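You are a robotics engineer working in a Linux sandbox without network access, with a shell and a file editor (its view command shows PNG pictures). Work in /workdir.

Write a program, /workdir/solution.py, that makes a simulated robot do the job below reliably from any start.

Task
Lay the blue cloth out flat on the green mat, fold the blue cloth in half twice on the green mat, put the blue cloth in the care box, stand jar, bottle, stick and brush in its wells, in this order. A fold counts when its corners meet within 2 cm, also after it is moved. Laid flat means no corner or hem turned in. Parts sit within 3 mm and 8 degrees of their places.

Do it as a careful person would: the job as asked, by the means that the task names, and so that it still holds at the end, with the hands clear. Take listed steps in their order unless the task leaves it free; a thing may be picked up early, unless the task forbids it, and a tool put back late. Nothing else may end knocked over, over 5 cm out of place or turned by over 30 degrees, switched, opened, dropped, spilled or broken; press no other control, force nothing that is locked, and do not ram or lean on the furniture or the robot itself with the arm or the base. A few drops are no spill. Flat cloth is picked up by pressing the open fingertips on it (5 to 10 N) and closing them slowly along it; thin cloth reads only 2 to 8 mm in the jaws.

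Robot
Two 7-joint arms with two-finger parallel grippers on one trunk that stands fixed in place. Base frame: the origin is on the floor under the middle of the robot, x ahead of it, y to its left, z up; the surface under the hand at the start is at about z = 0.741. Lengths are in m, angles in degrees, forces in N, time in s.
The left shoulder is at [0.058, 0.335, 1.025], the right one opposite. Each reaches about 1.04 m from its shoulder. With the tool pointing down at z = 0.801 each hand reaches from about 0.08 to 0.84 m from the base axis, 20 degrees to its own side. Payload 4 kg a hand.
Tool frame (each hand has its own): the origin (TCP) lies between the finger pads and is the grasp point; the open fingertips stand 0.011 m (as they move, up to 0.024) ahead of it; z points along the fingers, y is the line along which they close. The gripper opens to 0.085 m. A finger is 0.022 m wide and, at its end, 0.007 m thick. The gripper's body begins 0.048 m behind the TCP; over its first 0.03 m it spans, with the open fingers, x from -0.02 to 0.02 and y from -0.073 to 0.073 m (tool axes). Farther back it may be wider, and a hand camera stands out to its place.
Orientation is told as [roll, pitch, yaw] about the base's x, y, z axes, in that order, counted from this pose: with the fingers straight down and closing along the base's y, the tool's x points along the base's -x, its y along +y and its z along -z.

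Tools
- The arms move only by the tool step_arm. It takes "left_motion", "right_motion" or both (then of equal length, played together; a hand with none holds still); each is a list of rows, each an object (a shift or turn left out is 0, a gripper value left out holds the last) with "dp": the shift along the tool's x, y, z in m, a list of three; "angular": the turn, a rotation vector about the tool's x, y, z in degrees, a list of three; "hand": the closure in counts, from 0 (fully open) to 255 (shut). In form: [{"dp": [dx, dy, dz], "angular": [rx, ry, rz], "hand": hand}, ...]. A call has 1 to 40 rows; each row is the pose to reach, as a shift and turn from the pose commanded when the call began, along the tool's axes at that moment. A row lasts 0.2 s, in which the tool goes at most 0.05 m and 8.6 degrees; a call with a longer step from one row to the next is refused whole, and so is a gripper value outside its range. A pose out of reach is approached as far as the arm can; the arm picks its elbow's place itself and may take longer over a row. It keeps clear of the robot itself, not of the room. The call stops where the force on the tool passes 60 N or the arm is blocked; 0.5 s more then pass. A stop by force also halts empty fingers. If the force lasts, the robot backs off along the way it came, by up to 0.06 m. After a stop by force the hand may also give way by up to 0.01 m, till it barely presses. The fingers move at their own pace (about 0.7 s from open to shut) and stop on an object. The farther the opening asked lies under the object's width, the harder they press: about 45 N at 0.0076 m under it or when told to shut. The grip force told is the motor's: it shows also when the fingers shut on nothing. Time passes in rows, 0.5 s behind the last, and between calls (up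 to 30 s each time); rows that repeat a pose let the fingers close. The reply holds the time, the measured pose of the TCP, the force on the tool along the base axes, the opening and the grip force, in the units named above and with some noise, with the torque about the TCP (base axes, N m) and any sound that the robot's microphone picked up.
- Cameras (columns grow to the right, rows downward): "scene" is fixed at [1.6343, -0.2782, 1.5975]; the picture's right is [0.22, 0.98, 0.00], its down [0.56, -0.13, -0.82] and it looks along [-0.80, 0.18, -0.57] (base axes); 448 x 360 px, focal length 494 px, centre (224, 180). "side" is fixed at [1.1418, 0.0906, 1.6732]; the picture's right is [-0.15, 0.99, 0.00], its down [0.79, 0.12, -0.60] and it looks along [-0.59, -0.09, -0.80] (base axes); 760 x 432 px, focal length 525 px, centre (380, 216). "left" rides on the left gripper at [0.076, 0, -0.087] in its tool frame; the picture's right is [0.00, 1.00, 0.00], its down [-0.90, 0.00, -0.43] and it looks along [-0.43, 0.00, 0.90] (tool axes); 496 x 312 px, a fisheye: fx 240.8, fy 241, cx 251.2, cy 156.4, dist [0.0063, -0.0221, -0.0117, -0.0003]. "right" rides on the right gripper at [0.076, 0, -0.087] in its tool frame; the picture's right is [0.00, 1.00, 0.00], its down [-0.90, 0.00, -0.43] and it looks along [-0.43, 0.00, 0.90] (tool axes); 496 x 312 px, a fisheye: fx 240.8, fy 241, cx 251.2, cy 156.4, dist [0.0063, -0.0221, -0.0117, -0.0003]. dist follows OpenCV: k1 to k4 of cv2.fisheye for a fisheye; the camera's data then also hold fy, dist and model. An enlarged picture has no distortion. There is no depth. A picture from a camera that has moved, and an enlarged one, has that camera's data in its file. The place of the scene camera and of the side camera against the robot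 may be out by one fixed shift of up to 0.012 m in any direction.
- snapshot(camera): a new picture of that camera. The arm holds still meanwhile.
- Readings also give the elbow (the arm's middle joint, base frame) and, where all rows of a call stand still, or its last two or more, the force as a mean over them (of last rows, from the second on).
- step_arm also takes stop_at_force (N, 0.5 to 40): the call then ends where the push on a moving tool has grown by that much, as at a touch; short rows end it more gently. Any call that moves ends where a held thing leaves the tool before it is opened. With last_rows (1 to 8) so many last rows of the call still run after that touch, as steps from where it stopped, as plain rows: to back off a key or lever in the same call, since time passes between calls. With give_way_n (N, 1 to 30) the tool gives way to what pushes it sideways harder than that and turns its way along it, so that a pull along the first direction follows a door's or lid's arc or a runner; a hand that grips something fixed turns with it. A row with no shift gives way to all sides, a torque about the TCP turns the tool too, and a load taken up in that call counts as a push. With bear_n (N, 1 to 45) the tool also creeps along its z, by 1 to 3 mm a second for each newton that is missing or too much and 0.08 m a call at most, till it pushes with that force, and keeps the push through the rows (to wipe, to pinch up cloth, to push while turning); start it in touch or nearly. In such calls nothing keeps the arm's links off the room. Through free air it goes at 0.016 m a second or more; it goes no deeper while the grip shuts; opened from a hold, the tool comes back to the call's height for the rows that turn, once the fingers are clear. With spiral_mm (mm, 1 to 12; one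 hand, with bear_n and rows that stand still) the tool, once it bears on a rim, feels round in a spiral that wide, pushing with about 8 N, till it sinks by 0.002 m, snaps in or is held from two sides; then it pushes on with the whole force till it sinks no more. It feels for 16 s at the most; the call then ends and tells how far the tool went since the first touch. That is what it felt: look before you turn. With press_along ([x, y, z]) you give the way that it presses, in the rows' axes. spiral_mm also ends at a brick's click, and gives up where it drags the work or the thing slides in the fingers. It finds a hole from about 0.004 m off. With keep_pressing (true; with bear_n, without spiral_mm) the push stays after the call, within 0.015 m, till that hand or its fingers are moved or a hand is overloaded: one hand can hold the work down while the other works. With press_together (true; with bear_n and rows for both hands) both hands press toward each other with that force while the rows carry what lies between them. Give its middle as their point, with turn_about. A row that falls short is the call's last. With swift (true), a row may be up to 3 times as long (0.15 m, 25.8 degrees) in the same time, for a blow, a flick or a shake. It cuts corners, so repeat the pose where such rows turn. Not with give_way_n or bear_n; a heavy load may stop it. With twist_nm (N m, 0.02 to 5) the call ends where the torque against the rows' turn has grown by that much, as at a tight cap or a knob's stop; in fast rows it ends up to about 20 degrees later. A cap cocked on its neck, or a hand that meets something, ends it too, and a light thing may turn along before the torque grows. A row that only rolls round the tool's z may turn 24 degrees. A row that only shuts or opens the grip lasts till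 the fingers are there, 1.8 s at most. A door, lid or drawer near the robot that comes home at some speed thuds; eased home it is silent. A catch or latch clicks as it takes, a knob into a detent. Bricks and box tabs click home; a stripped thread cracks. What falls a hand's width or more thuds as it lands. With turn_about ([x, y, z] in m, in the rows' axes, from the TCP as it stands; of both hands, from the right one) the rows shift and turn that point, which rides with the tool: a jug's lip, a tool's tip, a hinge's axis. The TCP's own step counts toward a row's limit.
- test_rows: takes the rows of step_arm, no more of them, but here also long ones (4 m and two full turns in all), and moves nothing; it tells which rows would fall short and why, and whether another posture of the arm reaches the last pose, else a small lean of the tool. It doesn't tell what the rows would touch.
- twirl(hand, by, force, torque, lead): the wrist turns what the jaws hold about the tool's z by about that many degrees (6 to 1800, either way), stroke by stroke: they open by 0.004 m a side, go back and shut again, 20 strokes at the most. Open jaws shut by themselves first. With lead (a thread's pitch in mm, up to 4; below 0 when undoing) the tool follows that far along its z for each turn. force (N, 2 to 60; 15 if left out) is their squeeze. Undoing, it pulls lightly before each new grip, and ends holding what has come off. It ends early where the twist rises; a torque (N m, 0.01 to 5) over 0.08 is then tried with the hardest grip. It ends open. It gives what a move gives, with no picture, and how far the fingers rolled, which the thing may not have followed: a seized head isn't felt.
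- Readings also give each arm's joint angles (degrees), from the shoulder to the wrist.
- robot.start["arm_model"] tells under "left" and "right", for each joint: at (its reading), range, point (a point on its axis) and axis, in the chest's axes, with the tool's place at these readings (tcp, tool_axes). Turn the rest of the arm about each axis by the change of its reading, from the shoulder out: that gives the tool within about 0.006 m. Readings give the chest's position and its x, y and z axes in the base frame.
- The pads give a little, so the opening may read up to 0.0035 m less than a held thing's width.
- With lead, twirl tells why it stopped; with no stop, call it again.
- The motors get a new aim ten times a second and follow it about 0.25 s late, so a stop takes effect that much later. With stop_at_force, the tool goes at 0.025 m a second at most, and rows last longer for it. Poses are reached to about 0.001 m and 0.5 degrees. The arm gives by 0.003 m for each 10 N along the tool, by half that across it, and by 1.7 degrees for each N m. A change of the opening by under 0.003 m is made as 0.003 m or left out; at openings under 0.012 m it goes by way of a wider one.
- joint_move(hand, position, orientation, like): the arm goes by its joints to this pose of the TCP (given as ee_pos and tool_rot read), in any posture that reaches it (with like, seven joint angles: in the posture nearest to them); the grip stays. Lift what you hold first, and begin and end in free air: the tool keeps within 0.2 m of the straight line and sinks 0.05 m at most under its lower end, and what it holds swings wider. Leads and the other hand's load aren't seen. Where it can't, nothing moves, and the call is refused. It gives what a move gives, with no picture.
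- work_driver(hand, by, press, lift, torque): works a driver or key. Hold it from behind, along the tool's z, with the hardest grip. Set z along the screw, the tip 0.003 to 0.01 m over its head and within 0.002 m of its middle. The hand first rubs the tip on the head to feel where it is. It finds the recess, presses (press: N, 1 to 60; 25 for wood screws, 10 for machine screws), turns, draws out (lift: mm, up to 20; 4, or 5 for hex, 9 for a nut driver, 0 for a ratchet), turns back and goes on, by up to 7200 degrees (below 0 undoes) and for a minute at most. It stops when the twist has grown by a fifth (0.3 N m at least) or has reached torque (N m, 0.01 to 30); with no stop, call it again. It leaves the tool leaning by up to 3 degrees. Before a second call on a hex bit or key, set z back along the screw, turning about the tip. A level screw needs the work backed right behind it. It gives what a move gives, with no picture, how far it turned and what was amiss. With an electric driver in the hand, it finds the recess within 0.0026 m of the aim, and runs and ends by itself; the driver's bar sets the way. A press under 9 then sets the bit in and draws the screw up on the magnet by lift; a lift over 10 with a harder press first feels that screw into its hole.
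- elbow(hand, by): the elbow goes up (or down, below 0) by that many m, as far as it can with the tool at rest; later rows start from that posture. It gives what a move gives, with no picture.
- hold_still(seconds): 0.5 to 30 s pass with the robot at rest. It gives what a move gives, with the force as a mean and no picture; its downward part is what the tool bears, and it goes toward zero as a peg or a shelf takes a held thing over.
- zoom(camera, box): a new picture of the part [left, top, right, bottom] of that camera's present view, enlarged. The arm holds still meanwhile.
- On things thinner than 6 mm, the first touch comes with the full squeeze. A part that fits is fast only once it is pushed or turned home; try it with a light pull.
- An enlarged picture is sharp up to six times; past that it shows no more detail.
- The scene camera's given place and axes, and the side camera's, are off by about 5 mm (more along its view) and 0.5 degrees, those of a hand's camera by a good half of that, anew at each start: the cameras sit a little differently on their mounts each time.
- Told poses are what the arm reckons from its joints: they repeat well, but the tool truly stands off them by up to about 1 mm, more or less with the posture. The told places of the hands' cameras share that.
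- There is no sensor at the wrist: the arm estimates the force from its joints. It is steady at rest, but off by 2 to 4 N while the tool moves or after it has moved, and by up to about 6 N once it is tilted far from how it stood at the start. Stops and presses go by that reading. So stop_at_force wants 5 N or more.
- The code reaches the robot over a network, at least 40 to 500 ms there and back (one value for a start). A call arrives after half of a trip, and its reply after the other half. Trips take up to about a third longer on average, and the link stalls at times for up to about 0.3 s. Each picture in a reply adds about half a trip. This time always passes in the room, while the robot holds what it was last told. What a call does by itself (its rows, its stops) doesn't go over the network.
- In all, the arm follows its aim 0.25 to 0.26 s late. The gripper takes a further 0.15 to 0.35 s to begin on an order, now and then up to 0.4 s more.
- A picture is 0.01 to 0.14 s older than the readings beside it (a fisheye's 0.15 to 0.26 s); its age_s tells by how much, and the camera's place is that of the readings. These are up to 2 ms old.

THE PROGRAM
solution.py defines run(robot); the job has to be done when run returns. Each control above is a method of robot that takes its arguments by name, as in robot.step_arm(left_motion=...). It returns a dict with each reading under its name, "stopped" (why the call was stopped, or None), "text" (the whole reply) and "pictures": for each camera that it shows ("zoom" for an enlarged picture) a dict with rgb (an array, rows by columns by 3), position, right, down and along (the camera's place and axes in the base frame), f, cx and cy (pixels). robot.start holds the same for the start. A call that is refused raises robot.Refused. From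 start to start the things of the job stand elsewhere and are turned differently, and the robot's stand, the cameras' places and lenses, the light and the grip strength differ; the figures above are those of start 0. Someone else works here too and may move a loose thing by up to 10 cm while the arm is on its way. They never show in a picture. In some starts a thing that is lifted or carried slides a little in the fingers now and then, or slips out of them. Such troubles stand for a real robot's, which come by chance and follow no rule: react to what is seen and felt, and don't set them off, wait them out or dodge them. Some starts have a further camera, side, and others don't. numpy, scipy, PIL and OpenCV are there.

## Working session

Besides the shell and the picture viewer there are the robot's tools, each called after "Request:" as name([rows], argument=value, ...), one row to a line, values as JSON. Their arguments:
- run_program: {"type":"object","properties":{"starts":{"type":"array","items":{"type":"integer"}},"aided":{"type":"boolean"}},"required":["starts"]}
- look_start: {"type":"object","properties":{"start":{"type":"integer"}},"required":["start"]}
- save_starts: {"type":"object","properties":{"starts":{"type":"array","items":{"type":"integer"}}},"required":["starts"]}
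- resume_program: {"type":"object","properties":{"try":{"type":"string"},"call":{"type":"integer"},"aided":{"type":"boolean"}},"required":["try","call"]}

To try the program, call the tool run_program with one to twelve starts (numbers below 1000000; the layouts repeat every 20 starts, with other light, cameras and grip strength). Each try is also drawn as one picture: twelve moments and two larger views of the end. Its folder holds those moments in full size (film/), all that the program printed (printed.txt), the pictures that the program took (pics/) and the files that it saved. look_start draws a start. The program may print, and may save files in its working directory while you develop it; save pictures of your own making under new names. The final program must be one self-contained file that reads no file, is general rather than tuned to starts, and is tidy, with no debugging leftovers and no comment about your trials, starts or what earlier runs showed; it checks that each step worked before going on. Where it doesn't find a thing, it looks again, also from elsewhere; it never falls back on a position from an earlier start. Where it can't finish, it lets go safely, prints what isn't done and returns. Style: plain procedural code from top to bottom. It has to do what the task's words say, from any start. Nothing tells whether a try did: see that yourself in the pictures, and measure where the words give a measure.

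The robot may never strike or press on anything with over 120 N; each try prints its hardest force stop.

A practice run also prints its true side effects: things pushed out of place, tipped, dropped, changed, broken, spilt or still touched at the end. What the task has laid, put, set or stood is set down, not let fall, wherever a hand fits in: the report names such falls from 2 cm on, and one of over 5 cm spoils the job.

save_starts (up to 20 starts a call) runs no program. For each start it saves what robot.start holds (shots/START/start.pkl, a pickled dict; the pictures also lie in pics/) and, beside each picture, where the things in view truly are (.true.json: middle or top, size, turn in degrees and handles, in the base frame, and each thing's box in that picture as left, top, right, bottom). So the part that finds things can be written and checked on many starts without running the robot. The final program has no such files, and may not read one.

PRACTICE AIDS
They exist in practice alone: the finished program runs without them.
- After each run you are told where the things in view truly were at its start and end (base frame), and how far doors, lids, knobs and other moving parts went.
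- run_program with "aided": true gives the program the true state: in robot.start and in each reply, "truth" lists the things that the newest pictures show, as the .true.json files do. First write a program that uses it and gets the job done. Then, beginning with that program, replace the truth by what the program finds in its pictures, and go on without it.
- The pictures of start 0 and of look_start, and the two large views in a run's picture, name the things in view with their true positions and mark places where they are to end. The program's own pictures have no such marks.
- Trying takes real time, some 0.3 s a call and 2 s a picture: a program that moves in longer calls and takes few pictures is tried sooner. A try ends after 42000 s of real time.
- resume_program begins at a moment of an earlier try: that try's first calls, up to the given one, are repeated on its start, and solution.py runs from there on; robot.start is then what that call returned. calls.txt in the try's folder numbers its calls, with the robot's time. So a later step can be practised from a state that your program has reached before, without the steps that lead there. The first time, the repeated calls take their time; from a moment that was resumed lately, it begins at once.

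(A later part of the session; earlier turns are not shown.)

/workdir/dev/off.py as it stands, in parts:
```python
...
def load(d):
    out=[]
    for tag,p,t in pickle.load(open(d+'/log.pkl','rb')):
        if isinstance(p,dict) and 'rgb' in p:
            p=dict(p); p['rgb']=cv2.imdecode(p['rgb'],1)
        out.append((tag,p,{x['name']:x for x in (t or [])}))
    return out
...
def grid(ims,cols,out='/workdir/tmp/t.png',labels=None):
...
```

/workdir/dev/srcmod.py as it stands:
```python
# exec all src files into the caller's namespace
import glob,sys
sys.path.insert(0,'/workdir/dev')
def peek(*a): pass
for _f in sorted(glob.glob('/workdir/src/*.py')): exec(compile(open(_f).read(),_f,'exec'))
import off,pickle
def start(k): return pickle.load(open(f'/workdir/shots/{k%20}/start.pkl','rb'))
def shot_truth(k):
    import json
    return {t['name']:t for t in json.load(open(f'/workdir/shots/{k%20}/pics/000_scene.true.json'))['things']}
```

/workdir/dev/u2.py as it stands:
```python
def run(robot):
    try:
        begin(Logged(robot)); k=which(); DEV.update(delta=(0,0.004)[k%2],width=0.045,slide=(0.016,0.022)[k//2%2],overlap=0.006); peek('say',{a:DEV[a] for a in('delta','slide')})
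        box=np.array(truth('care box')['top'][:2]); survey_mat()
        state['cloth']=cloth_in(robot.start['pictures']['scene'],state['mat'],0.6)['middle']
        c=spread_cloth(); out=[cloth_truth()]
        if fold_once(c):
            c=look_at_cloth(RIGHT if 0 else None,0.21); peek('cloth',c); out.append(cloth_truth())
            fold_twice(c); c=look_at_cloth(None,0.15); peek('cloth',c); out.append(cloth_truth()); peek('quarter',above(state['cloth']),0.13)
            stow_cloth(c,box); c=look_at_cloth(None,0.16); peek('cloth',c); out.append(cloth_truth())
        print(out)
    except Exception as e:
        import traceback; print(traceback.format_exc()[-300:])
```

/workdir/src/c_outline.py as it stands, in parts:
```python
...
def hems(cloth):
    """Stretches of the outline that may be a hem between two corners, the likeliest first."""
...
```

```bash
cd /workdir; for s in 0 2 4 11 13 14 3; do echo == $s; cat runs/019_start$s/notes.txt; done | cut -c1-170; cat dev/plans.py dev/show.py dev/off.py
```

```text
== 0
0.0 {'delta': 0, 'slide': 0.016}
12.2 cloth (0.27, [104, 261, 120, 177, 50, 212]) sides [158, 161, 98, 183] gaps [46, 2, 26, 2] strays [74, 39, 93, 39]
12.2 hem 1.3548 False -135.807
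33.1 pinch ('r', 0.0016, 44.6)
55.2 pinch ('l', 0.0019, 6.6)
60.9 taut 0.2414 [1.8, -2.9, -0.4] 0.0019 0.0016
78.2 cloth (0.84, [297, 382, 259, 280, 424, 304]) sides [297, 297, 305, 274] gaps [8, 7, 19, 5] strays [45, 21, 17, 46]
78.2 hem 1.732 False -90.2171
94.1 pinch ('l', 0.0019, 44.5) ('r', 0.0024, 5.0)
98.2 taut 0.2298 [0.9, -3.5, -1.8] 0.0019 0.0024
115.8 cloth (0.9, [307, 401, 299, 274, 413, 273]) sides [298, 313, 322, 276] gaps [5, 15, 6, 20] strays [19, 9, 10, 122]
115.8 hem 1.6653 True 84.8101
127.6 pinch ('l', 0.0019, 45.1) ('r', 0.0019, 45.3)
132.2 taut 0.2879 [1.2, -2.6, -0.8] 0.0019 0.0019
152.2 cloth (0.95, [317, 421, 283, 309, 436, 303]) sides [314, 310, 294, 320] gaps [13, 5, 1, 10] strays [7, 1, 9, 5]
152.2 hem 1.6286 True 93.0086
169.9 pinch ('l', 0.0019, 45.4) ('r', 0.0024, 44.0)
174.4 taut 0.2886 [1.0, -3.4, -0.4] 0.0019 0.0024
194.6 cloth (0.87, [314, 429, 252, 312, 407, 307]) sides [323, 307, 277, 279] gaps [18, 7, 3, 6] strays [6, 150, 57, 121]
194.6 hem 1.5987 True 89.4189
205.0 pinch ('l', 0.0019, 44.8) ('r', 0.0019, 45.2)
209.7 taut 0.2828 [0.7, -2.7, -0.4] 0.0019 0.0019
229.8 cloth (1.0, [318, 436, 310, 312, 441, 301]) sides [313, 314, 323, 318] gaps [10, 9, 5, 2] strays [6, 4, 1, 4]
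229.8 hem 1.7867 True 90.8015
241.6 pinch ('l', 0.0019, 45.1) ('r', 0.0019, 45.1)
246.1 taut 0.2939 [0.6, -2.8, -1.1] 0.0019 0.0019
266.3 cloth (0.97, [319, 436, 309, 303, 436, 302]) sides [312, 306, 324, 317] gaps [9, 9, 5, 5] strays [5, 4, 1, 5]
266.3 hem 1.7279 True 88.8864
281.3 pinch ('l', 0.0019, 44.6) ('r', 0.0024, 6.2)
285.7 taut 0.2939 [0.3, -1.3, 0.1] 0.0019 0.0024
305.8 cloth (0.98, [318, 437, 312, 311, 441, 301]) sides [313, 315, 322, 318] gaps [9, 10, 5, 3] strays [5, 5, 1, 5]
305.8 hem 1.7394 True 89.9621
321.6 pinch ('l', 0.0024, 5.5) ('r', 0.0019, 44.9)
326.1 taut 0.2933 [1.4, -2.2, -0.1] 0.0024 0.0019
== 2
0.0 {'delta': 0, 'slide': 0.022}
11.5 cloth (0.28, [93, 268, 134, 182, 80, 218]) sides [143, 92, 172, 161] gaps [1, 24, 5, 39] strays [54, 76, 47, 76]
11.5 hem 1.4485 False -150.4792
28.2 pinch ('r', 0.0024, 3.8)
48.0 pinch ('l', 0.0027, 5.4)
53.1 taut 0.2235 [1.3, -0.8, 0.4] 0.0024 0.0024
69.9 cloth (0.79, [272, 356, 220, 293, 391, 278]) sides [288, 289, 297, 259] gaps [2, 10, 21, 6] strays [19, 20, 14, 71]
69.9 hem 1.6786 True 96.2312
86.2 pinch ('l', 0.0021, 35.6) ('r', 0.0027, 7.1)
91.5 taut 0.2763 [-0.5, -1.5, -0.4] 0.0021 0.0027
111.9 cloth (0.89, [310, 391, 247, 303, 437, 314]) sides [299, 315, 275, 316] gaps [1, 1, 5, 2] strays [7, 8, 150, 3]
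111.9 hem 1.7875 False -94.2716
127.2 pinch ('l', 0.0024, 6.6) ('r', 0.0009, 36.1)
131.6 taut 0.2555 [0.5, -2.7, -0.7] 0.0024 0.0009
148.3 cloth (0.88, [308, 379, 231, 294, 381, 248]) sides [251, 309, 347, 279] gaps [2, 16, 10, 27] strays [35, 139, 2, 107]
148.3 hem 1.7322 True 92.0076
164.0 pinch ('l', 0.0021, 35.8) ('r', 0.0021, 5.1)
168.5 taut 0.2897 [1.5, -1.7, -0.2] 0.0021 0.0021
188.2 cloth (0.96, [316, 430, 287, 312, 434, 307]) sides [315, 313, 295, 319] gaps [10, 7, 3, 6] strays [4, 2, 11, 1]
188.2 hem 1.7597 True 89.1037
204.2 pinch ('l', 0.0021, 35.7) ('r', 0.0024, 10.9)
208.8 taut 0.2855 [1.3, -2.1, 0.0] 0.0021 0.0024
228.5 cloth (0.99, [316, 436, 302, 313, 438, 305]) sides [318, 315, 310, 312] gaps [8, 10, 6, 2] strays [1, 3, 2, 7]
228.5 hem 1.7387 True 91.1815
243.8 pinch ('l', 0.0015, 35.7) ('r', 0.0021, 35.7)
248.7 taut 0.2907 [1.7, -0.8, 0.5] 0.0015 0.0021
268.4 cloth (1.0, [317, 441, 308, 309, 434, 304]) sides [314, 311, 321, 314] gaps [6, 9, 8, 2] strays [2, 5, 1, 5]
268.4 hem 1.7507 True 89.3592
283.8 pinch ('l', 0.0024, 5.1) ('r', 0.0024, 5.9)
288.5 taut 0.2964 [-0.3, -0.1, -0.1] 0.0024 0.0024
308.4 cloth (0.96, [316, 439, 309, 305, 431, 300]) sides [310, 306, 322, 316] gaps [6, 8, 8, 1] strays [2, 5, 1, 3]
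308.4 hem 1.7541 True 89.1057
324.5 pinch ('l', 0.0024, 4.3) ('r', 0.0021, 36.2)
329.2 taut 0.2967 [-0.6, -0.5, -0.3] 0.0024 0.0021
== 4
0.0 {'delta': 0, 'slide': 0.016}
11.9 cloth (0.27, [107, 264, 122, 192, 17, 193]) sides [179, 96, 183, 153] gaps [1, 9, 2, 41] strays [46, 105, 42, 116]
11.9 hem 1.3441 False -155.3313
28.8 pinch ('r', 0.0015, 39.5)
45.1 pinch ('l', 0.002, 38.5)
50.2 taut 0.2387 [-0.1, -3.0, -0.7] 0.002 0.0015
67.5 cloth (0.83, [286, 374, 272, 279, 431, 303]) sides [327, 283, 277, 289] gaps [2, 39, 20, 16] strays [72, 101, 27, 159]
67.5 hem 1.4381 False -86.6197
83.2 pinch ('l', 0.0015, 39.1) ('r', 0.0044, 5.6)
87.6 taut 0.2199 [-0.9, -3.9, -0.1] 0.0015 0.002
104.5 cloth (0.85, [313, 394, 292, 252, 375, 237]) sides [257, 318, 335, 260] gaps [21, 15, 7, 33] strays [95, 143, 147, 100]
104.5 hem 1.85 True 84.0814
122.0 pinch ('l', 0.0015, 39.0) ('r', 0.0015, 38.6)
126.8 taut 0.2861 [-0.2, -2.6, 0.7] 0.0015 0.0015
146.7 cloth (0.93, [307, 425, 286, 303, 422, 302]) sides [301, 316, 286, 318] gaps [8, 13, 4, 10] strays [6, 8, 7, 1]
146.7 hem 1.718 True 86.7542
162.5 pinch ('l', 0.002, 38.9) ('r', 0.002, 38.3)
167.2 taut 0.2854 [-2.3, -3.6, 1.3] 0.002 0.002
187.0 cloth (0.91, [295, 432, 293, 295, 409, 307]) sides [297, 302, 283, 317] gaps [9, 19, 14, 10] strays [9, 12, 15, 4]
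187.0 hem 1.5495 True 86.2023
201.5 pinch ('l', 0.0068, 14.7) ('r', 0.002, 38.6)
206.4 taut 0.2863 [0.7, -0.2, -0.8] 0.0 0.002
226.4 cloth (0.28, [238, 251, 246, 111, 14, 112]) sides [125, 77, 249, 171] gaps [5, 1, 7, 34] strays [34, 82, 48, 149]
226.4 hem 0.371 True 172.9108
242.5 pinch ('l', 0.0029, 14.1) ('r', 0.0029, 6.3)
249.2 taut 0.2424 [0.7, -3.0, -1.0] 0.0029 0.0029
269.6 cloth (0.52, [198, 371, 269, 234, 199, 126]) sides [185, 230, 332, 203] gaps [18, 21, 5, 18] strays [81, 52, 97, 63]
269.6 hem 0.3279 True 94.4429
285.4 pinch ('l', 0.0029, 38.6) ('r', 0.002, 38.6)
290.9 taut 0.2751 [-0.2, -3.6, 1.9] 0.0029 0.002
311.5 cloth (0.6, [205, 401, 267, 280, 213, 147]) sides [200, 297, 209, 289] gaps [10, 7, 14, 26] strays [43, 102, 49, 88]
311.5 hem 1.2674 False -96.8335
327.4 pinch ('l', 0.002, 38.6) ('r', 0.002, 38.6)
331.8 taut 0.2251 [-0.2, -2.8, 0.5] 0.002 0.002
== 11
0.0 {'delta': 0.004, 'slide': 0.022}
11.7 cloth (0.25, [98, 260, 107, 169, 50, 199]) sides [159, 93, 153, 142] gaps [0, 27, 1, 34] strays [42, 92, 40, 74]
11.7 hem 1.343 False -159.0016
25.4 pinch ('r', 0.0015, 43.1)
41.1 pinch ('l', 0.0, 34.2)
50.1 cloth (0.28, [112, 173, 174, 62, 141, 167]) sides [126, 164, 190, 169] gaps [44, 26, 7, 2] strays [55, 45, 61, 70]
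50.1 hem 1.7706 False -127.986
60.5 pinch ('r', 0.0013, 43.7)
75.1 cloth (0.3, [120, 176, 181, 56, 164, 183]) sides [166, 158, 217, 181] gaps [43, 16, 21, 1] strays [50, 49, 84, 74]
75.1 hem 1.8008 False -122.8539
85.3 pinch ('r', 0.002, 15.3)
102.5 pinch ('l', 0.002, 5.5)
111.0 taut 0.257 [1.2, -1.8, 2.3] 0.002 0.0024
127.5 cloth (0.83, [308, 415, 214, 301, 376, 299]) sides [264, 315, 326, 258] gaps [4, 16, 8, 17] strays [91, 149, 5, 98]
127.5 hem 1.7091 True 12.591
141.8 pinch ('l', 0.002, 43.9) ('r', 0.0024, 7.4)
146.9 taut 0.2755 [-0.9, -1.9, 2.4] 0.002 0.0024
166.9 cloth (0.98, [305, 445, 309, 307, 428, 314]) sides [308, 317, 316, 310] gaps [1, 4, 8, 3] strays [2, 2, 5, 3]
166.9 hem 1.8365 True -1.4847
181.2 pinch ('l', 0.002, 44.3) ('r', 0.0024, 4.8)
187.2 taut 0.2954 [-0.9, -2.4, 2.8] 0.0015 0.0015
206.7 cloth (0.91, [315, 430, 270, 286, 404, 307]) sides [283, 313, 285, 315] gaps [4, 2, 3, 4] strays [1, 8, 7, 2]
206.7 hem 1.671 True -0.8788
223.0 pinch ('l', 0.002, 43.7) ('r', 0.0013, 44.1)
228.9 taut 0.2641 [0.5, -2.4, 2.5] 0.002 0.0013
248.6 cloth (0.95, [309, 434, 254, 305, 362, 269]) sides [313, 309, 309, 310] gaps [9, 4, 4, 45] strays [2, 3, 41, 41]
248.6 hem 1.744 True 3.942
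264.2 pinch ('l', 0.0024, 6.5) ('r', 0.002, 43.8)
270.3 taut 0.2925 [-1.6, -4.6, 2.0] 0.0024 0.002
290.1 cloth (0.99, [303, 445, 300, 287, 402, 309]) sides [313, 305, 321, 318] gaps [15, 7, 13, 5] strays [9, 5, 3, 1]
290.1 hem 1.3793 True 91.2749
302.4 pinch ('l', 0.002, 43.9) ('r', 0.002, 44.0)
306.6 taut 0.2771 [0.9, -3.4, 0.0] 0.002 0.002
== 13
0.0 {'delta': 0.004, 'slide': 0.016}
17.7 cloth (0.3, [102, 279, 108, 188, 59, 234]) sides [255, 98, 146, 166] gaps [22, 20, 4, 11] strays [44, 100, 48, 138]
17.7 hem 1.507 False 175.1653
33.5 pinch ('r', 0.002, 26.9)
57.4 pinch ('l', 0.0015, 26.9)
63.4 taut 0.2191 [1.3, -2.9, 0.1] 0.0015 0.002
82.2 cloth (0.77, [267, 390, 285, 271, 402, 299]) sides [253, 302, 241, 283] gaps [1, 1, 16, 9] strays [162, 30, 145, 27]
82.2 hem 1.4361 True 88.5704
99.6 pinch ('l', 0.002, 26.9) ('r', 0.0024, 11.9)
105.9 taut 0.2564 [0.6, -5.0, 0.1] 0.002 0.0024
128.7 cloth (0.88, [302, 411, 265, 315, 413, 285]) sides [321, 308, 288, 281] gaps [5, 6, 7, 5] strays [1, 5, 9, 4]
128.7 hem 1.677 True -2.0599
146.6 pinch ('l', 0.002, 26.5) ('r', 0.002, 26.8)
153.2 taut 0.2961 [1.6, -3.1, 0.1] 0.002 0.002
176.4 cloth (0.95, [308, 420, 309, 315, 441, 285]) sides [316, 291, 312, 321] gaps [8, 3, 2, 5] strays [9, 8, 1, 2]
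176.4 hem 1.8604 True -178.5361
191.0 cloth (0.95, [308, 420, 310, 315, 441, 285]) sides [316, 291, 312, 321] gaps [8, 4, 2, 5] strays [8, 8, 1, 2]
191.0 hem 1.8802 True -178.972
204.9 cloth (0.95, [308, 420, 310, 315, 441, 285]) sides [316, 291, 311, 320] gaps [8, 5, 2, 4] strays [8, 8, 1, 2]
204.9 hem 1.8678 True -178.5927
219.5 cloth (0.95, [308, 420, 310, 315, 441, 285]) sides [316, 291, 312, 320] gaps [8, 4, 2, 5] strays [8, 7, 1, 2]
219.5 hem 1.8161 True -178.9005
232.3 cloth (0.95, [308, 420, 310, 315, 441, 285]) sides [317, 291, 311, 321] gaps [8, 4, 2, 4] strays [8, 8, 1, 2]
232.3 hem 1.8676 True -178.6313
== 14
0.0 {'delta': 0, 'slide': 0.022}
12.8 cloth (0.24, [90, 271, 90, 188, 27, 205]) sides [182, 109, 145, 111] gaps [6, 9, 1, 22] strays [47, 101, 39, 76]
12.8 hem 1.0142 False -178.8942
26.7 pinch ('r', 0.0016, 22.7)
52.4 pinch ('l', 0.0016, 22.9)
58.2 taut 0.2331 [4.1, -2.2, -3.0] 0.0016 0.0016
75.4 cloth (0.8, [295, 399, 272, 274, 398, 285]) sides [253, 275, 279, 308] gaps [2, 2, 13, 14] strays [151, 45, 152, 25]
75.4 hem 1.5622 True 89.6838
92.5 pinch ('l', 0.0021, 22.9) ('r', 0.0021, 22.6)
98.1 taut 0.2836 [-0.7, -2.1, -0.7] 0.0021 0.0021
119.3 cloth (0.95, [316, 423, 283, 311, 437, 307]) sides [313, 307, 294, 317] gaps [5, 2, 2, 8] strays [3, 1, 9, 3]
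119.3 hem 1.7745 True -1.2353
137.9 pinch ('l', 0.0023, 2.8) ('r', 0.0021, 22.5)
145.6 taut 0.3374 [0.4, -1.4, -0.6] 0.0 0.0021
167.4 cloth (0.35, [296, 25, 204, 275, 266, 206]) sides [150, 134, 309, 192] gaps [6, 2, 4, 24] strays [53, 34, 71, 122]
167.4 hem 0.5249 True 166.7668
180.0 cloth (0.35, [291, 33, 203, 264, 266, 206]) sides [527, 179, 351, 186] gaps [10, 217, 46, 20] strays [47, 49, 84, 123]
180.0 hem 0.6993 True 169.1946
193.1 cloth (0.35, [296, 29, 208, 270, 266, 206]) sides [364, 24, 346, 186] gaps [8, 56, 35, 19] strays [49, 36, 84, 123]
193.1 hem 0.8717 True 170.6996
205.2 cloth (0.35, [297, 27, 208, 271, 266, 206]) sides [10, 344, 340, 190] gaps [10, 20, 28, 20] strays [48, 34, 83, 124]
205.2 hem 0.9539 True 170.0586
222.6 pinch ('l', 0.0023, 9.0) ('r', 0.0021, 23.2)
229.4 taut 0.2602 [1.0, -1.3, 1.0] 0.0023 0.0021
249.3 cloth (0.8, [313, 340, 279, 236, 404, 238]) sides [185, 296, 346, 290] gaps [1, 1, 27, 36] strays [23, 92, 6, 88]
249.3 hem 1.5708 True 86.7644
265.0 pinch ('l', 0.0023, 5.5) ('r', 0.0023, 22.9)
270.4 taut 0.2754 [0.9, 0.9, -0.5] 0.0023 0.0023
== 3
0.0 {'delta': 0.004, 'slide': 0.022}
14.5 cloth (0.28, [109, 248, 160, 143, 107, 198]) sides [149, 118, 163, 181] gaps [2, 23, 11, 50] strays [53, 102, 61, 65]
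14.5 hem 1.5867 False -139.5481
33.6 pinch ('r', 0.0015, 37.1)
55.7 pinch ('l', 0.0021, 36.3)
61.0 taut 0.2402 [0.8, -1.2, -1.0] 0.0021 0.0015
79.2 cloth (0.77, [222, 325, 242, 281, 391, 281]) sides [249, 286, 286, 288] gaps [20, 6, 7, 31] strays [73, 125, 29, 22]
79.2 hem 0.9484 True 2.7851
95.6 pinch ('l', 0.0021, 37.2) ('r', 0.0024, 5.1)
103.0 taut 0.2881 [-0.8, -2.1, 0.2] 0.0021 0.0024
125.1 cloth (0.96, [315, 438, 305, 319, 437, 299]) sides [313, 290, 320, 319] gaps [4, 3, 1, 4] strays [11, 86, 1, 1]
125.1 hem 1.8721 True 89.0961
137.9 pinch ('l', 0.0099, 34.6) ('r', 0.0021, 36.7)
142.9 taut 0.3006 [0.3, -2.5, 0.7] 0.0099 0.0021
164.9 cloth (0.98, [314, 438, 312, 319, 441, 298]) sides [314, 299, 322, 318] gaps [2, 1, 2, 5] strays [2, 4, 1, 2]
164.9 hem 1.8607 True 90.2269
178.1 pinch ('l', 0.0021, 36.5) ('r', 0.0021, 36.6)
183.0 taut 0.2948 [0.3, -2.6, 0.8] 0.0021 0.0021
205.3 cloth (0.98, [313, 441, 312, 318, 440, 303]) sides [314, 304, 321, 316] gaps [3, 1, 1, 3] strays [2, 5, 1, 2]
218.6 pinch ('l', 0.0015, 36.7) ('r', 0.0003, 36.5)
# python3 dev/plans.py RUN [starts] [regex] [half] [cols]: plan views of logged looks with true corners
import sys,re; sys.path.insert(0,'/workdir/dev')
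from srcmod import *
n=int(sys.argv[1]); st=sys.argv[2].split(',') if len(sys.argv)>2 and sys.argv[2]!='all' else None; pat=sys.argv[3] if len(sys.argv)>3 else 'look_at_cloth'
half=float(sys.argv[4]) if len(sys.argv)>4 else 0.25; cols=int(sys.argv[5]) if len(sys.argv)>5 else 8; W=min(1900//cols,400); ims=[]; lab=[]
for d in off.runs(n):
    s=d.split('start')[-1]
    if st and s not in st: continue
    for i,(tag,p,T) in enumerate(off.load(d)):
        if not(re.search(pat,tag) and isinstance(p,dict) and 'rgb' in p) or 'model' in p and p['model']=='fisheye' or p['cam'] not in HANDS: continue
        state['table']=p['state']['table']; p=corrected(p,p['mount']); c=np.array(T['blue cloth']['centre'][:2]) if 'blue cloth' in T else p['state']['cloth']
        im=plan(p,grid(c,half,2*half/W)).astype(np.uint8).copy()
        for k,P in enumerate(T.get('blue cloth',{}).get('own_corners',[])):
            u=(int((P[1]-c[1]+half)/(2*half/W)),int((P[0]-c[0]+half)/(2*half/W))); cv2.circle(im,u,2,(255,0,0) if P[2]<0.7455 else (255,255,0),-1)
        ims.append(im); lab.append(f"{s} #{i} t{p['time']:.0f}")
off.grid(ims,cols,labels=lab)
import sys; sys.path.insert(0,'/workdir/dev')
from off import *
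n=int(sys.argv[1]); w=int(sys.argv[2]); cols=int(sys.argv[3]); pat=sys.argv[4] if len(sys.argv)>4 else '.'; st=sys.argv[5].split(',') if len(sys.argv)>5 else None
ims=[];lab=[]
for d in runs(n):
    s=d.split('start')[-1]
    if st and s not in st: continue
    for i,(tag,p,t) in enumerate(load(d)):
        if re.search(pat,tag) and isinstance(p,dict) and 'rgb' in p:
            k=w/max(p['rgb'].shape[:2]); ims.append(cv2.resize(p['rgb'],None,fx=k,fy=k,interpolation=cv2.INTER_AREA)); lab.append(f'{s} {i} {tag}')
grid(ims,cols,labels=lab)
import sys,glob,pickle,re
sys.path.insert(0,'/workdir/dev')
import numpy as np, cv2
def load(d):
    out=[]
    for tag,p,t in pickle.load(open(d+'/log.pkl','rb')):
        if isinstance(p,dict) and 'rgb' in p:
            p=dict(p); p['rgb']=cv2.imdecode(p['rgb'],1)
        out.append((tag,p,{x['name']:x for x in (t or [])}))
    return out
def runs(n): return sorted(glob.glob(f'/workdir/runs/{n:03d}_start*'),key=lambda s:int(re.findall(r'start(\d+)',s)[0]))
def grid(ims,cols,out='/workdir/tmp/t.png',labels=None):
    h=max(i.shape[0] for i in ims); w=max(i.shape[1] for i in ims); o=[]
    for k,i in enumerate(ims):
        if i.ndim==2: i=np.dstack([i]*3)
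        i=cv2.copyMakeBorder(np.ascontiguousarray(i[:,:,::-1]),0,h-i.shape[0],0,w-i.shape[1],cv2.BORDER_CONSTANT)
        if labels: cv2.putText(i,str(labels[k]),(3,14),0,0.5,(0,255,255),1)
        o.append(i)
    while len(o)%cols: o.append(np.zeros_like(o[0]))
    cv2.imwrite(out,np.vstack([np.hstack(o[r:r+cols]) for r in range(0,len(o),cols)]))
```

```bash
cd /workdir; python3 dev/plans.py 19 0,2,4,11,13 'spread_cloth/look' 0.21 8
```

```text
(no output)
```

View /workdir/tmp/t.png

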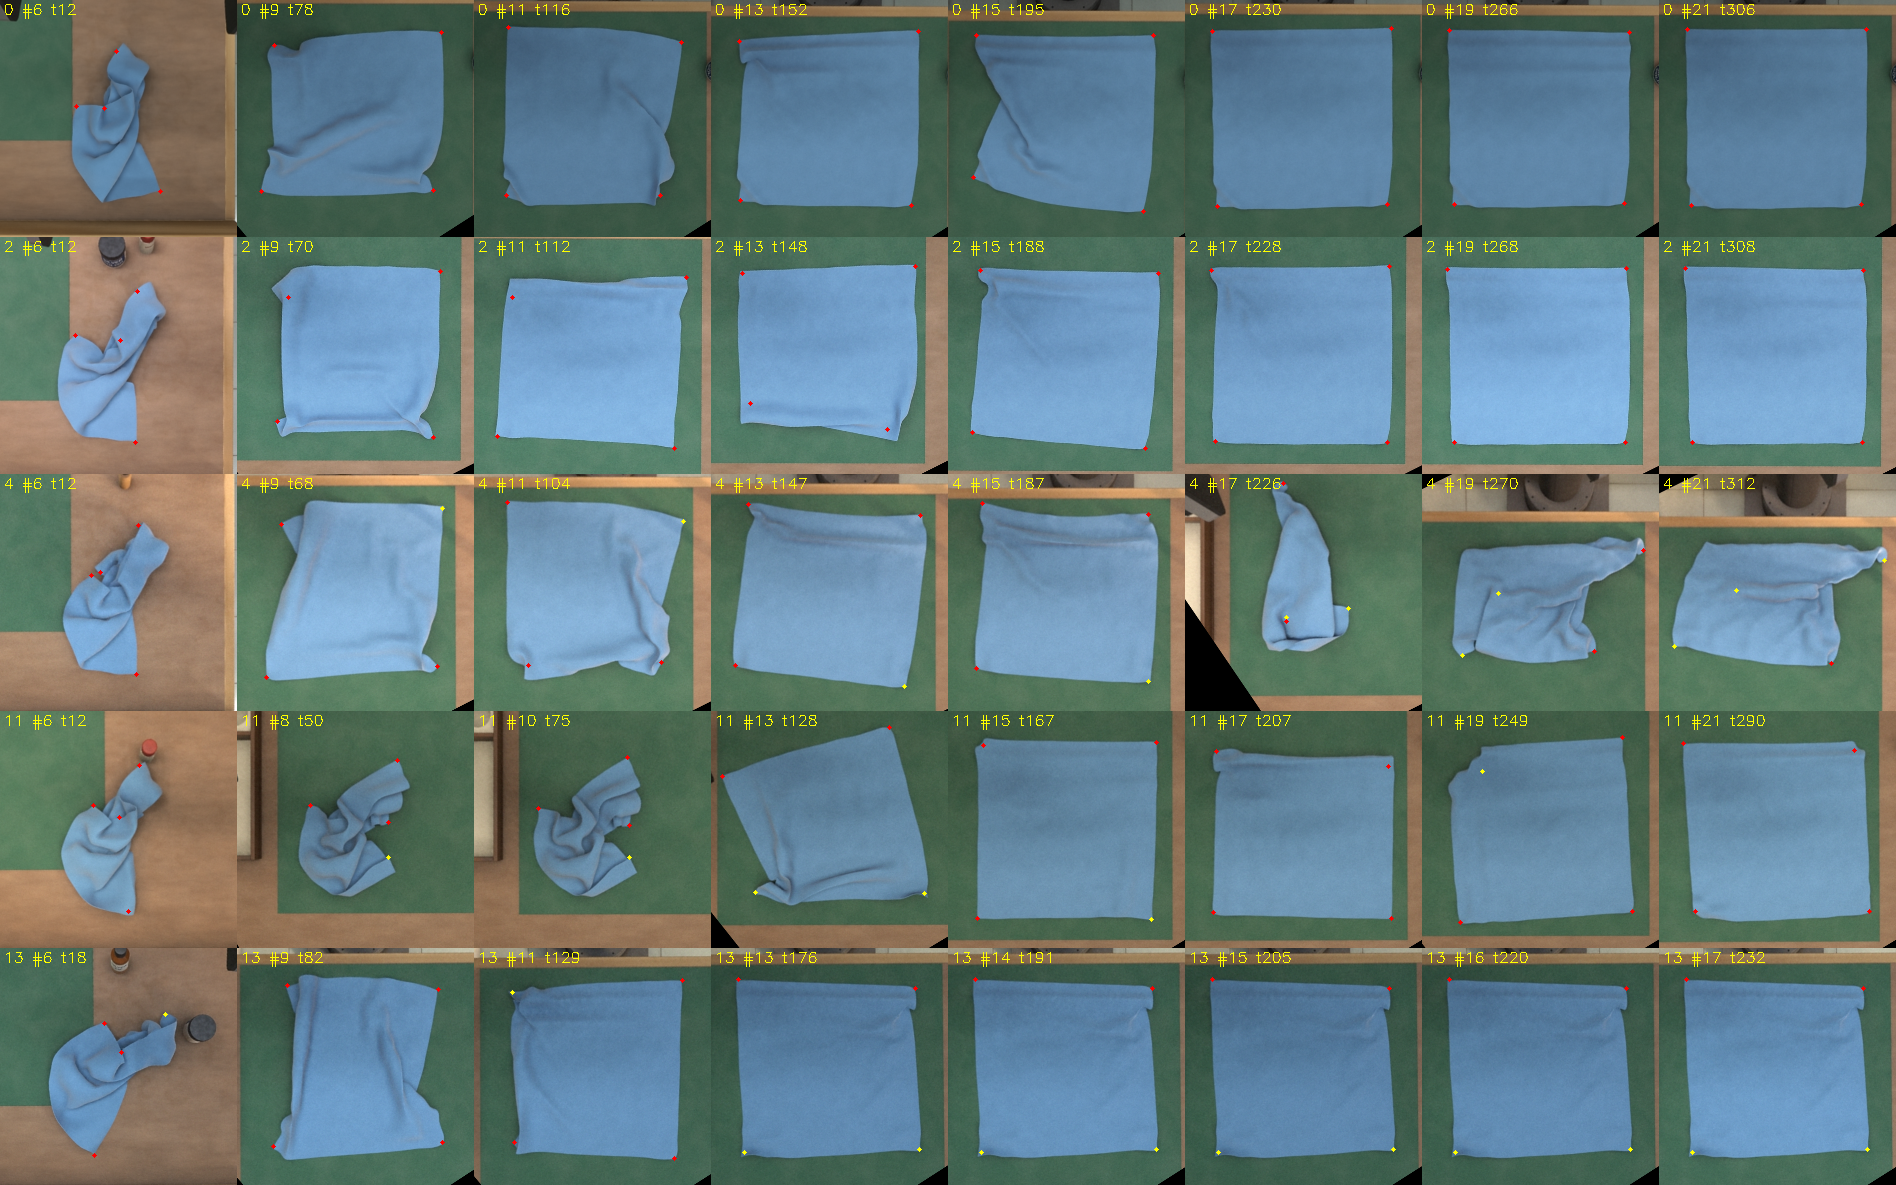

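```bash
cd /workdir && for s in 1 5 7 8 10; do echo == $s; grep -v -e ' hem ' -e taut runs/019_start$s/notes.txt | tail -9; done | cut -c1-170; python3 - <<'E'
import sys; sys.path.insert(0,'/workdir/dev')
from off import *
ims=[];lab=[]
for s in (1,5,7,8,10):
    L=load(f'runs/019_start{s}')
    i0=[i for i,(t,p,T) in enumerate(L) if 'fold_twice' in t][0]
    for i in range(i0-1,i0+8):
        t,p,T=L[i]; k=210/max(p['rgb'].shape[:2]); ims.append(cv2.resize(p['rgb'],None,fx=k,fy=k,interpolation=cv2.INTER_AREA)); lab.append(f'{s} {i} {t[-12:]}')
grid(ims,9,labels=lab)
E
```

```text
== 1
265.6 cloth (0.98, [312, 441, 307, 317, 443, 313]) sides [308, 311, 323, 313] gaps [0, 6, 5, 2] strays [1, 5, 1, 4]
283.5 pinch ('l', 0.0019, 30.8) ('r', 0.0023, 7.0)
300.0 cloth (0.51, [6, 311, 309, 316, 314, 3]) sides [319, 156, 315, 156] gaps [4, 3, 5, 1] strays [1, 1, 4, 1]
309.3 edge [-0.0098, -0.0122]
315.7 crease [0.011, 0.0106]
328.7 lifted (0.0015, 30.8) (0.0015, 30.8)
348.1 cloth (0.29, [193, 141, 43, 70, 149, 100]) sides [124, 226, 206, 181] gaps [1, 7, 54, 2] strays [63, 32, 67, 71]
360.7 stow 0.0019
375.2 cloth (0.27, [208, 190, 60, 107, 148, 144]) sides [177, 166, 197, 182] gaps [1, 24, 14, 43] strays [84, 42, 81, 29]
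== 5
137.8 cloth (0.96, [312, 444, 315, 305, 430, 304]) sides [316, 299, 309, 310] gaps [3, 1, 7, 8] strays [2, 7, 5, 2]
154.6 pinch ('l', 0.0022, 4.6) ('r', 0.0019, 21.8)
170.6 cloth (0.47, [31, 313, 313, 305, 304, 11]) sides [156, 319, 139, 295] gaps [1, 0, 1, 3] strays [2, 10, 57, 10]
179.9 edge [0.0058, 0.0002]
186.4 crease [0.013, 0.0098]
200.5 lifted (0.0019, 21.4) (0.0015, 22.1)
219.7 cloth (0.27, [14, 73, 35, 64, 24, 43]) sides [185, 162, 170, 148] gaps [12, 15, 16, 2] strays [33, 14, 37, 40]
232.6 stow 0.0022
247.8 cloth (0.25, [11, 41, 24, 52, 28, 38]) sides [161, 147, 186, 145] gaps [7, 2, 15, 4] strays [11, 51, 4, 4]
== 7
140.5 cloth (0.98, [317, 446, 313, 309, 433, 303]) sides [313, 320, 311, 306] gaps [7, 5, 3, 4] strays [2, 1, 2, 4]
151.1 pinch ('l', 0.0021, 37.0) ('r', 0.0021, 37.2)
165.7 cloth (0.5, [318, 325, 15, 8, 303, 310]) sides [157, 313, 155, 324] gaps [8, 5, 1, 4] strays [2, 3, 1, 3]
173.3 edge [-0.0114, -0.0098]
178.6 crease [0.0082, 0.011]
191.8 lifted (0.0024, 37.0) (0.0018, 36.7)
209.4 cloth (0.27, [65, 76, 70, 83, 104, 37]) sides [179, 157, 154, 168] gaps [17, 9, 2, 4] strays [22, 2, 56, 14]
220.9 stow 0.0021
237.2 cloth (0.28, [59, 233, 221, 205, 194, 37]) sides [97, 237, 127, 165] gaps [2, 7, 13, 2] strays [51, 68, 111, 50]
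== 8
262.9 cloth (1.0, [312, 440, 303, 318, 441, 312]) sides [313, 315, 321, 313] gaps [5, 7, 6, 0] strays [2, 2, 2, 3]
278.9 pinch ('l', 0.0025, 6.3) ('r', 0.0025, 6.3)
293.8 cloth (0.5, [6, 309, 306, 315, 312, 4]) sides [158, 320, 158, 316] gaps [4, 3, 2, 4] strays [2, 1, 1, 2]
302.2 edge [-0.0082, -0.0134]
307.6 crease [0.005, 0.0018]
320.1 lifted (0.0021, 4.0) (0.0021, 2.6)
337.6 cloth (0.29, [167, 109, 3, 123, 169, 113]) sides [126, 226, 206, 139] gaps [2, 9, 52, 2] strays [65, 52, 69, 66]
349.6 stow 0.0029
365.9 cloth (0.33, [251, 183, 28, 163, 231, 156]) sides [147, 162, 127, 193] gaps [2, 12, 3, 4] strays [81, 73, 85, 71]
== 10
235.7 cloth (1.0, [306, 443, 317, 303, 434, 315]) sides [311, 322, 317, 314] gaps [8, 4, 5, 6] strays [4, 1, 1, 3]
247.2 pinch ('l', 0.0019, 31.6) ('r', 0.0019, 31.3)
262.3 cloth (0.49, [10, 315, 313, 305, 303, 6]) sides [319, 156, 320, 159] gaps [2, 3, 3, 3] strays [2, 1, 2, 1]
271.8 edge [-0.0098, -0.0122]
278.3 crease [0.0098, 0.0062]
291.2 lifted (0.0017, 31.8) (0.0012, 32.0)
309.9 cloth (0.29, [144, 147, 65, 5, 181, 185]) sides [178, 143, 203, 196] gaps [1, 6, 2, 41] strays [78, 64, 46, 61]
322.4 stow 0.0019
337.9 cloth (0.31, [192, 210, 171, 26, 222, 231]) sides [143, 207, 152, 177] gaps [3, 7, 13, 14] strays [109, 79, 125, 68]
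```

View /workdir/tmp/t.png

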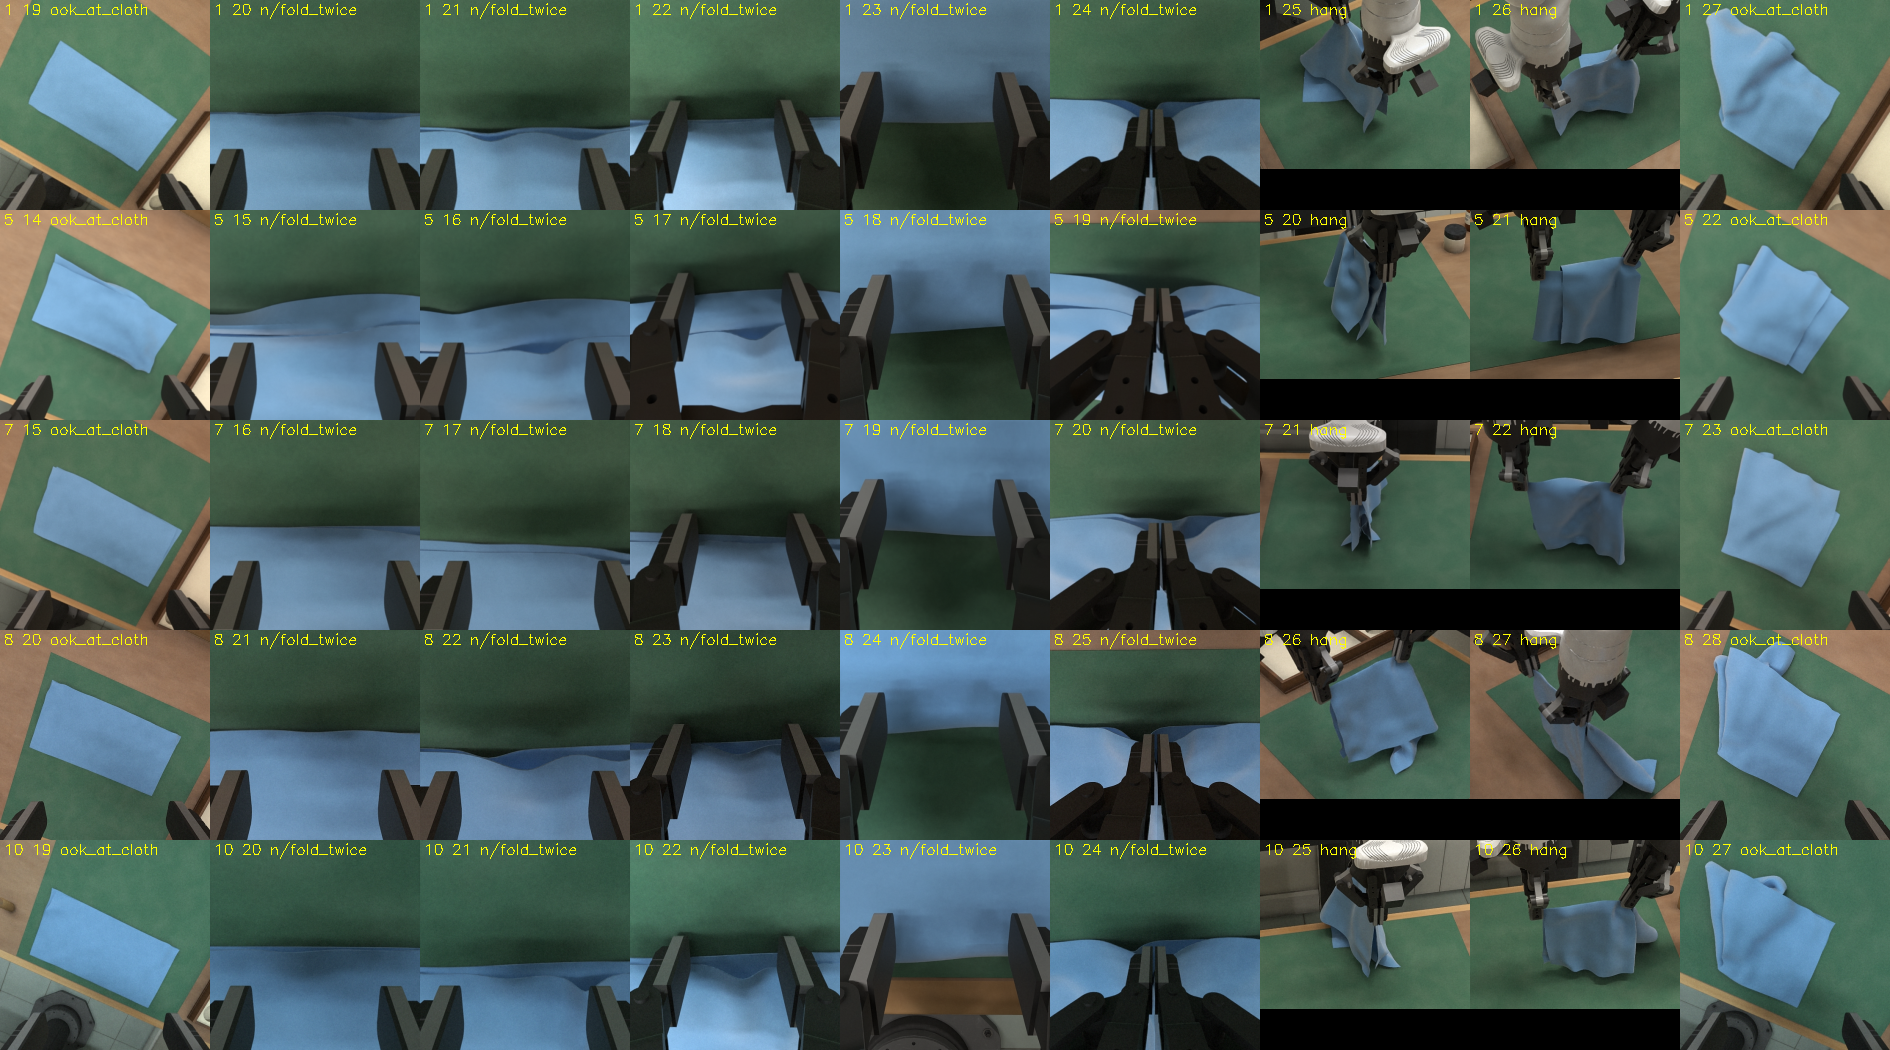

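```bash
cd /workdir
sed -n 14,30p runs/019_start11/calls.txt | cut -c1-260; ls runs/019_start11; python3 dev/plans.py 19 1,3,5,7,8,10,14 'spread_cloth/look' 0.21 10
```

```text
14 19.1 s step_arm
15 20.3 s step_arm
16 24.3 s step_arm
17 25.4 s step_arm
18 29.0 s step_arm
19 31.4 s step_arm
20 31.5 s zoom
21 33.4 s step_arm
22 34.7 s step_arm
23 36.4 s step_arm
24 39.4 s step_arm
25 41.1 s step_arm
26 43.3 s step_arm
27 44.7 s step_arm
28 46.3 s step_arm
29 50.1 s step_arm
30 50.2 s zoom
calls.txt
film
film.png
log.pkl
notes.txt
pics
printed.txt
solution.py
```

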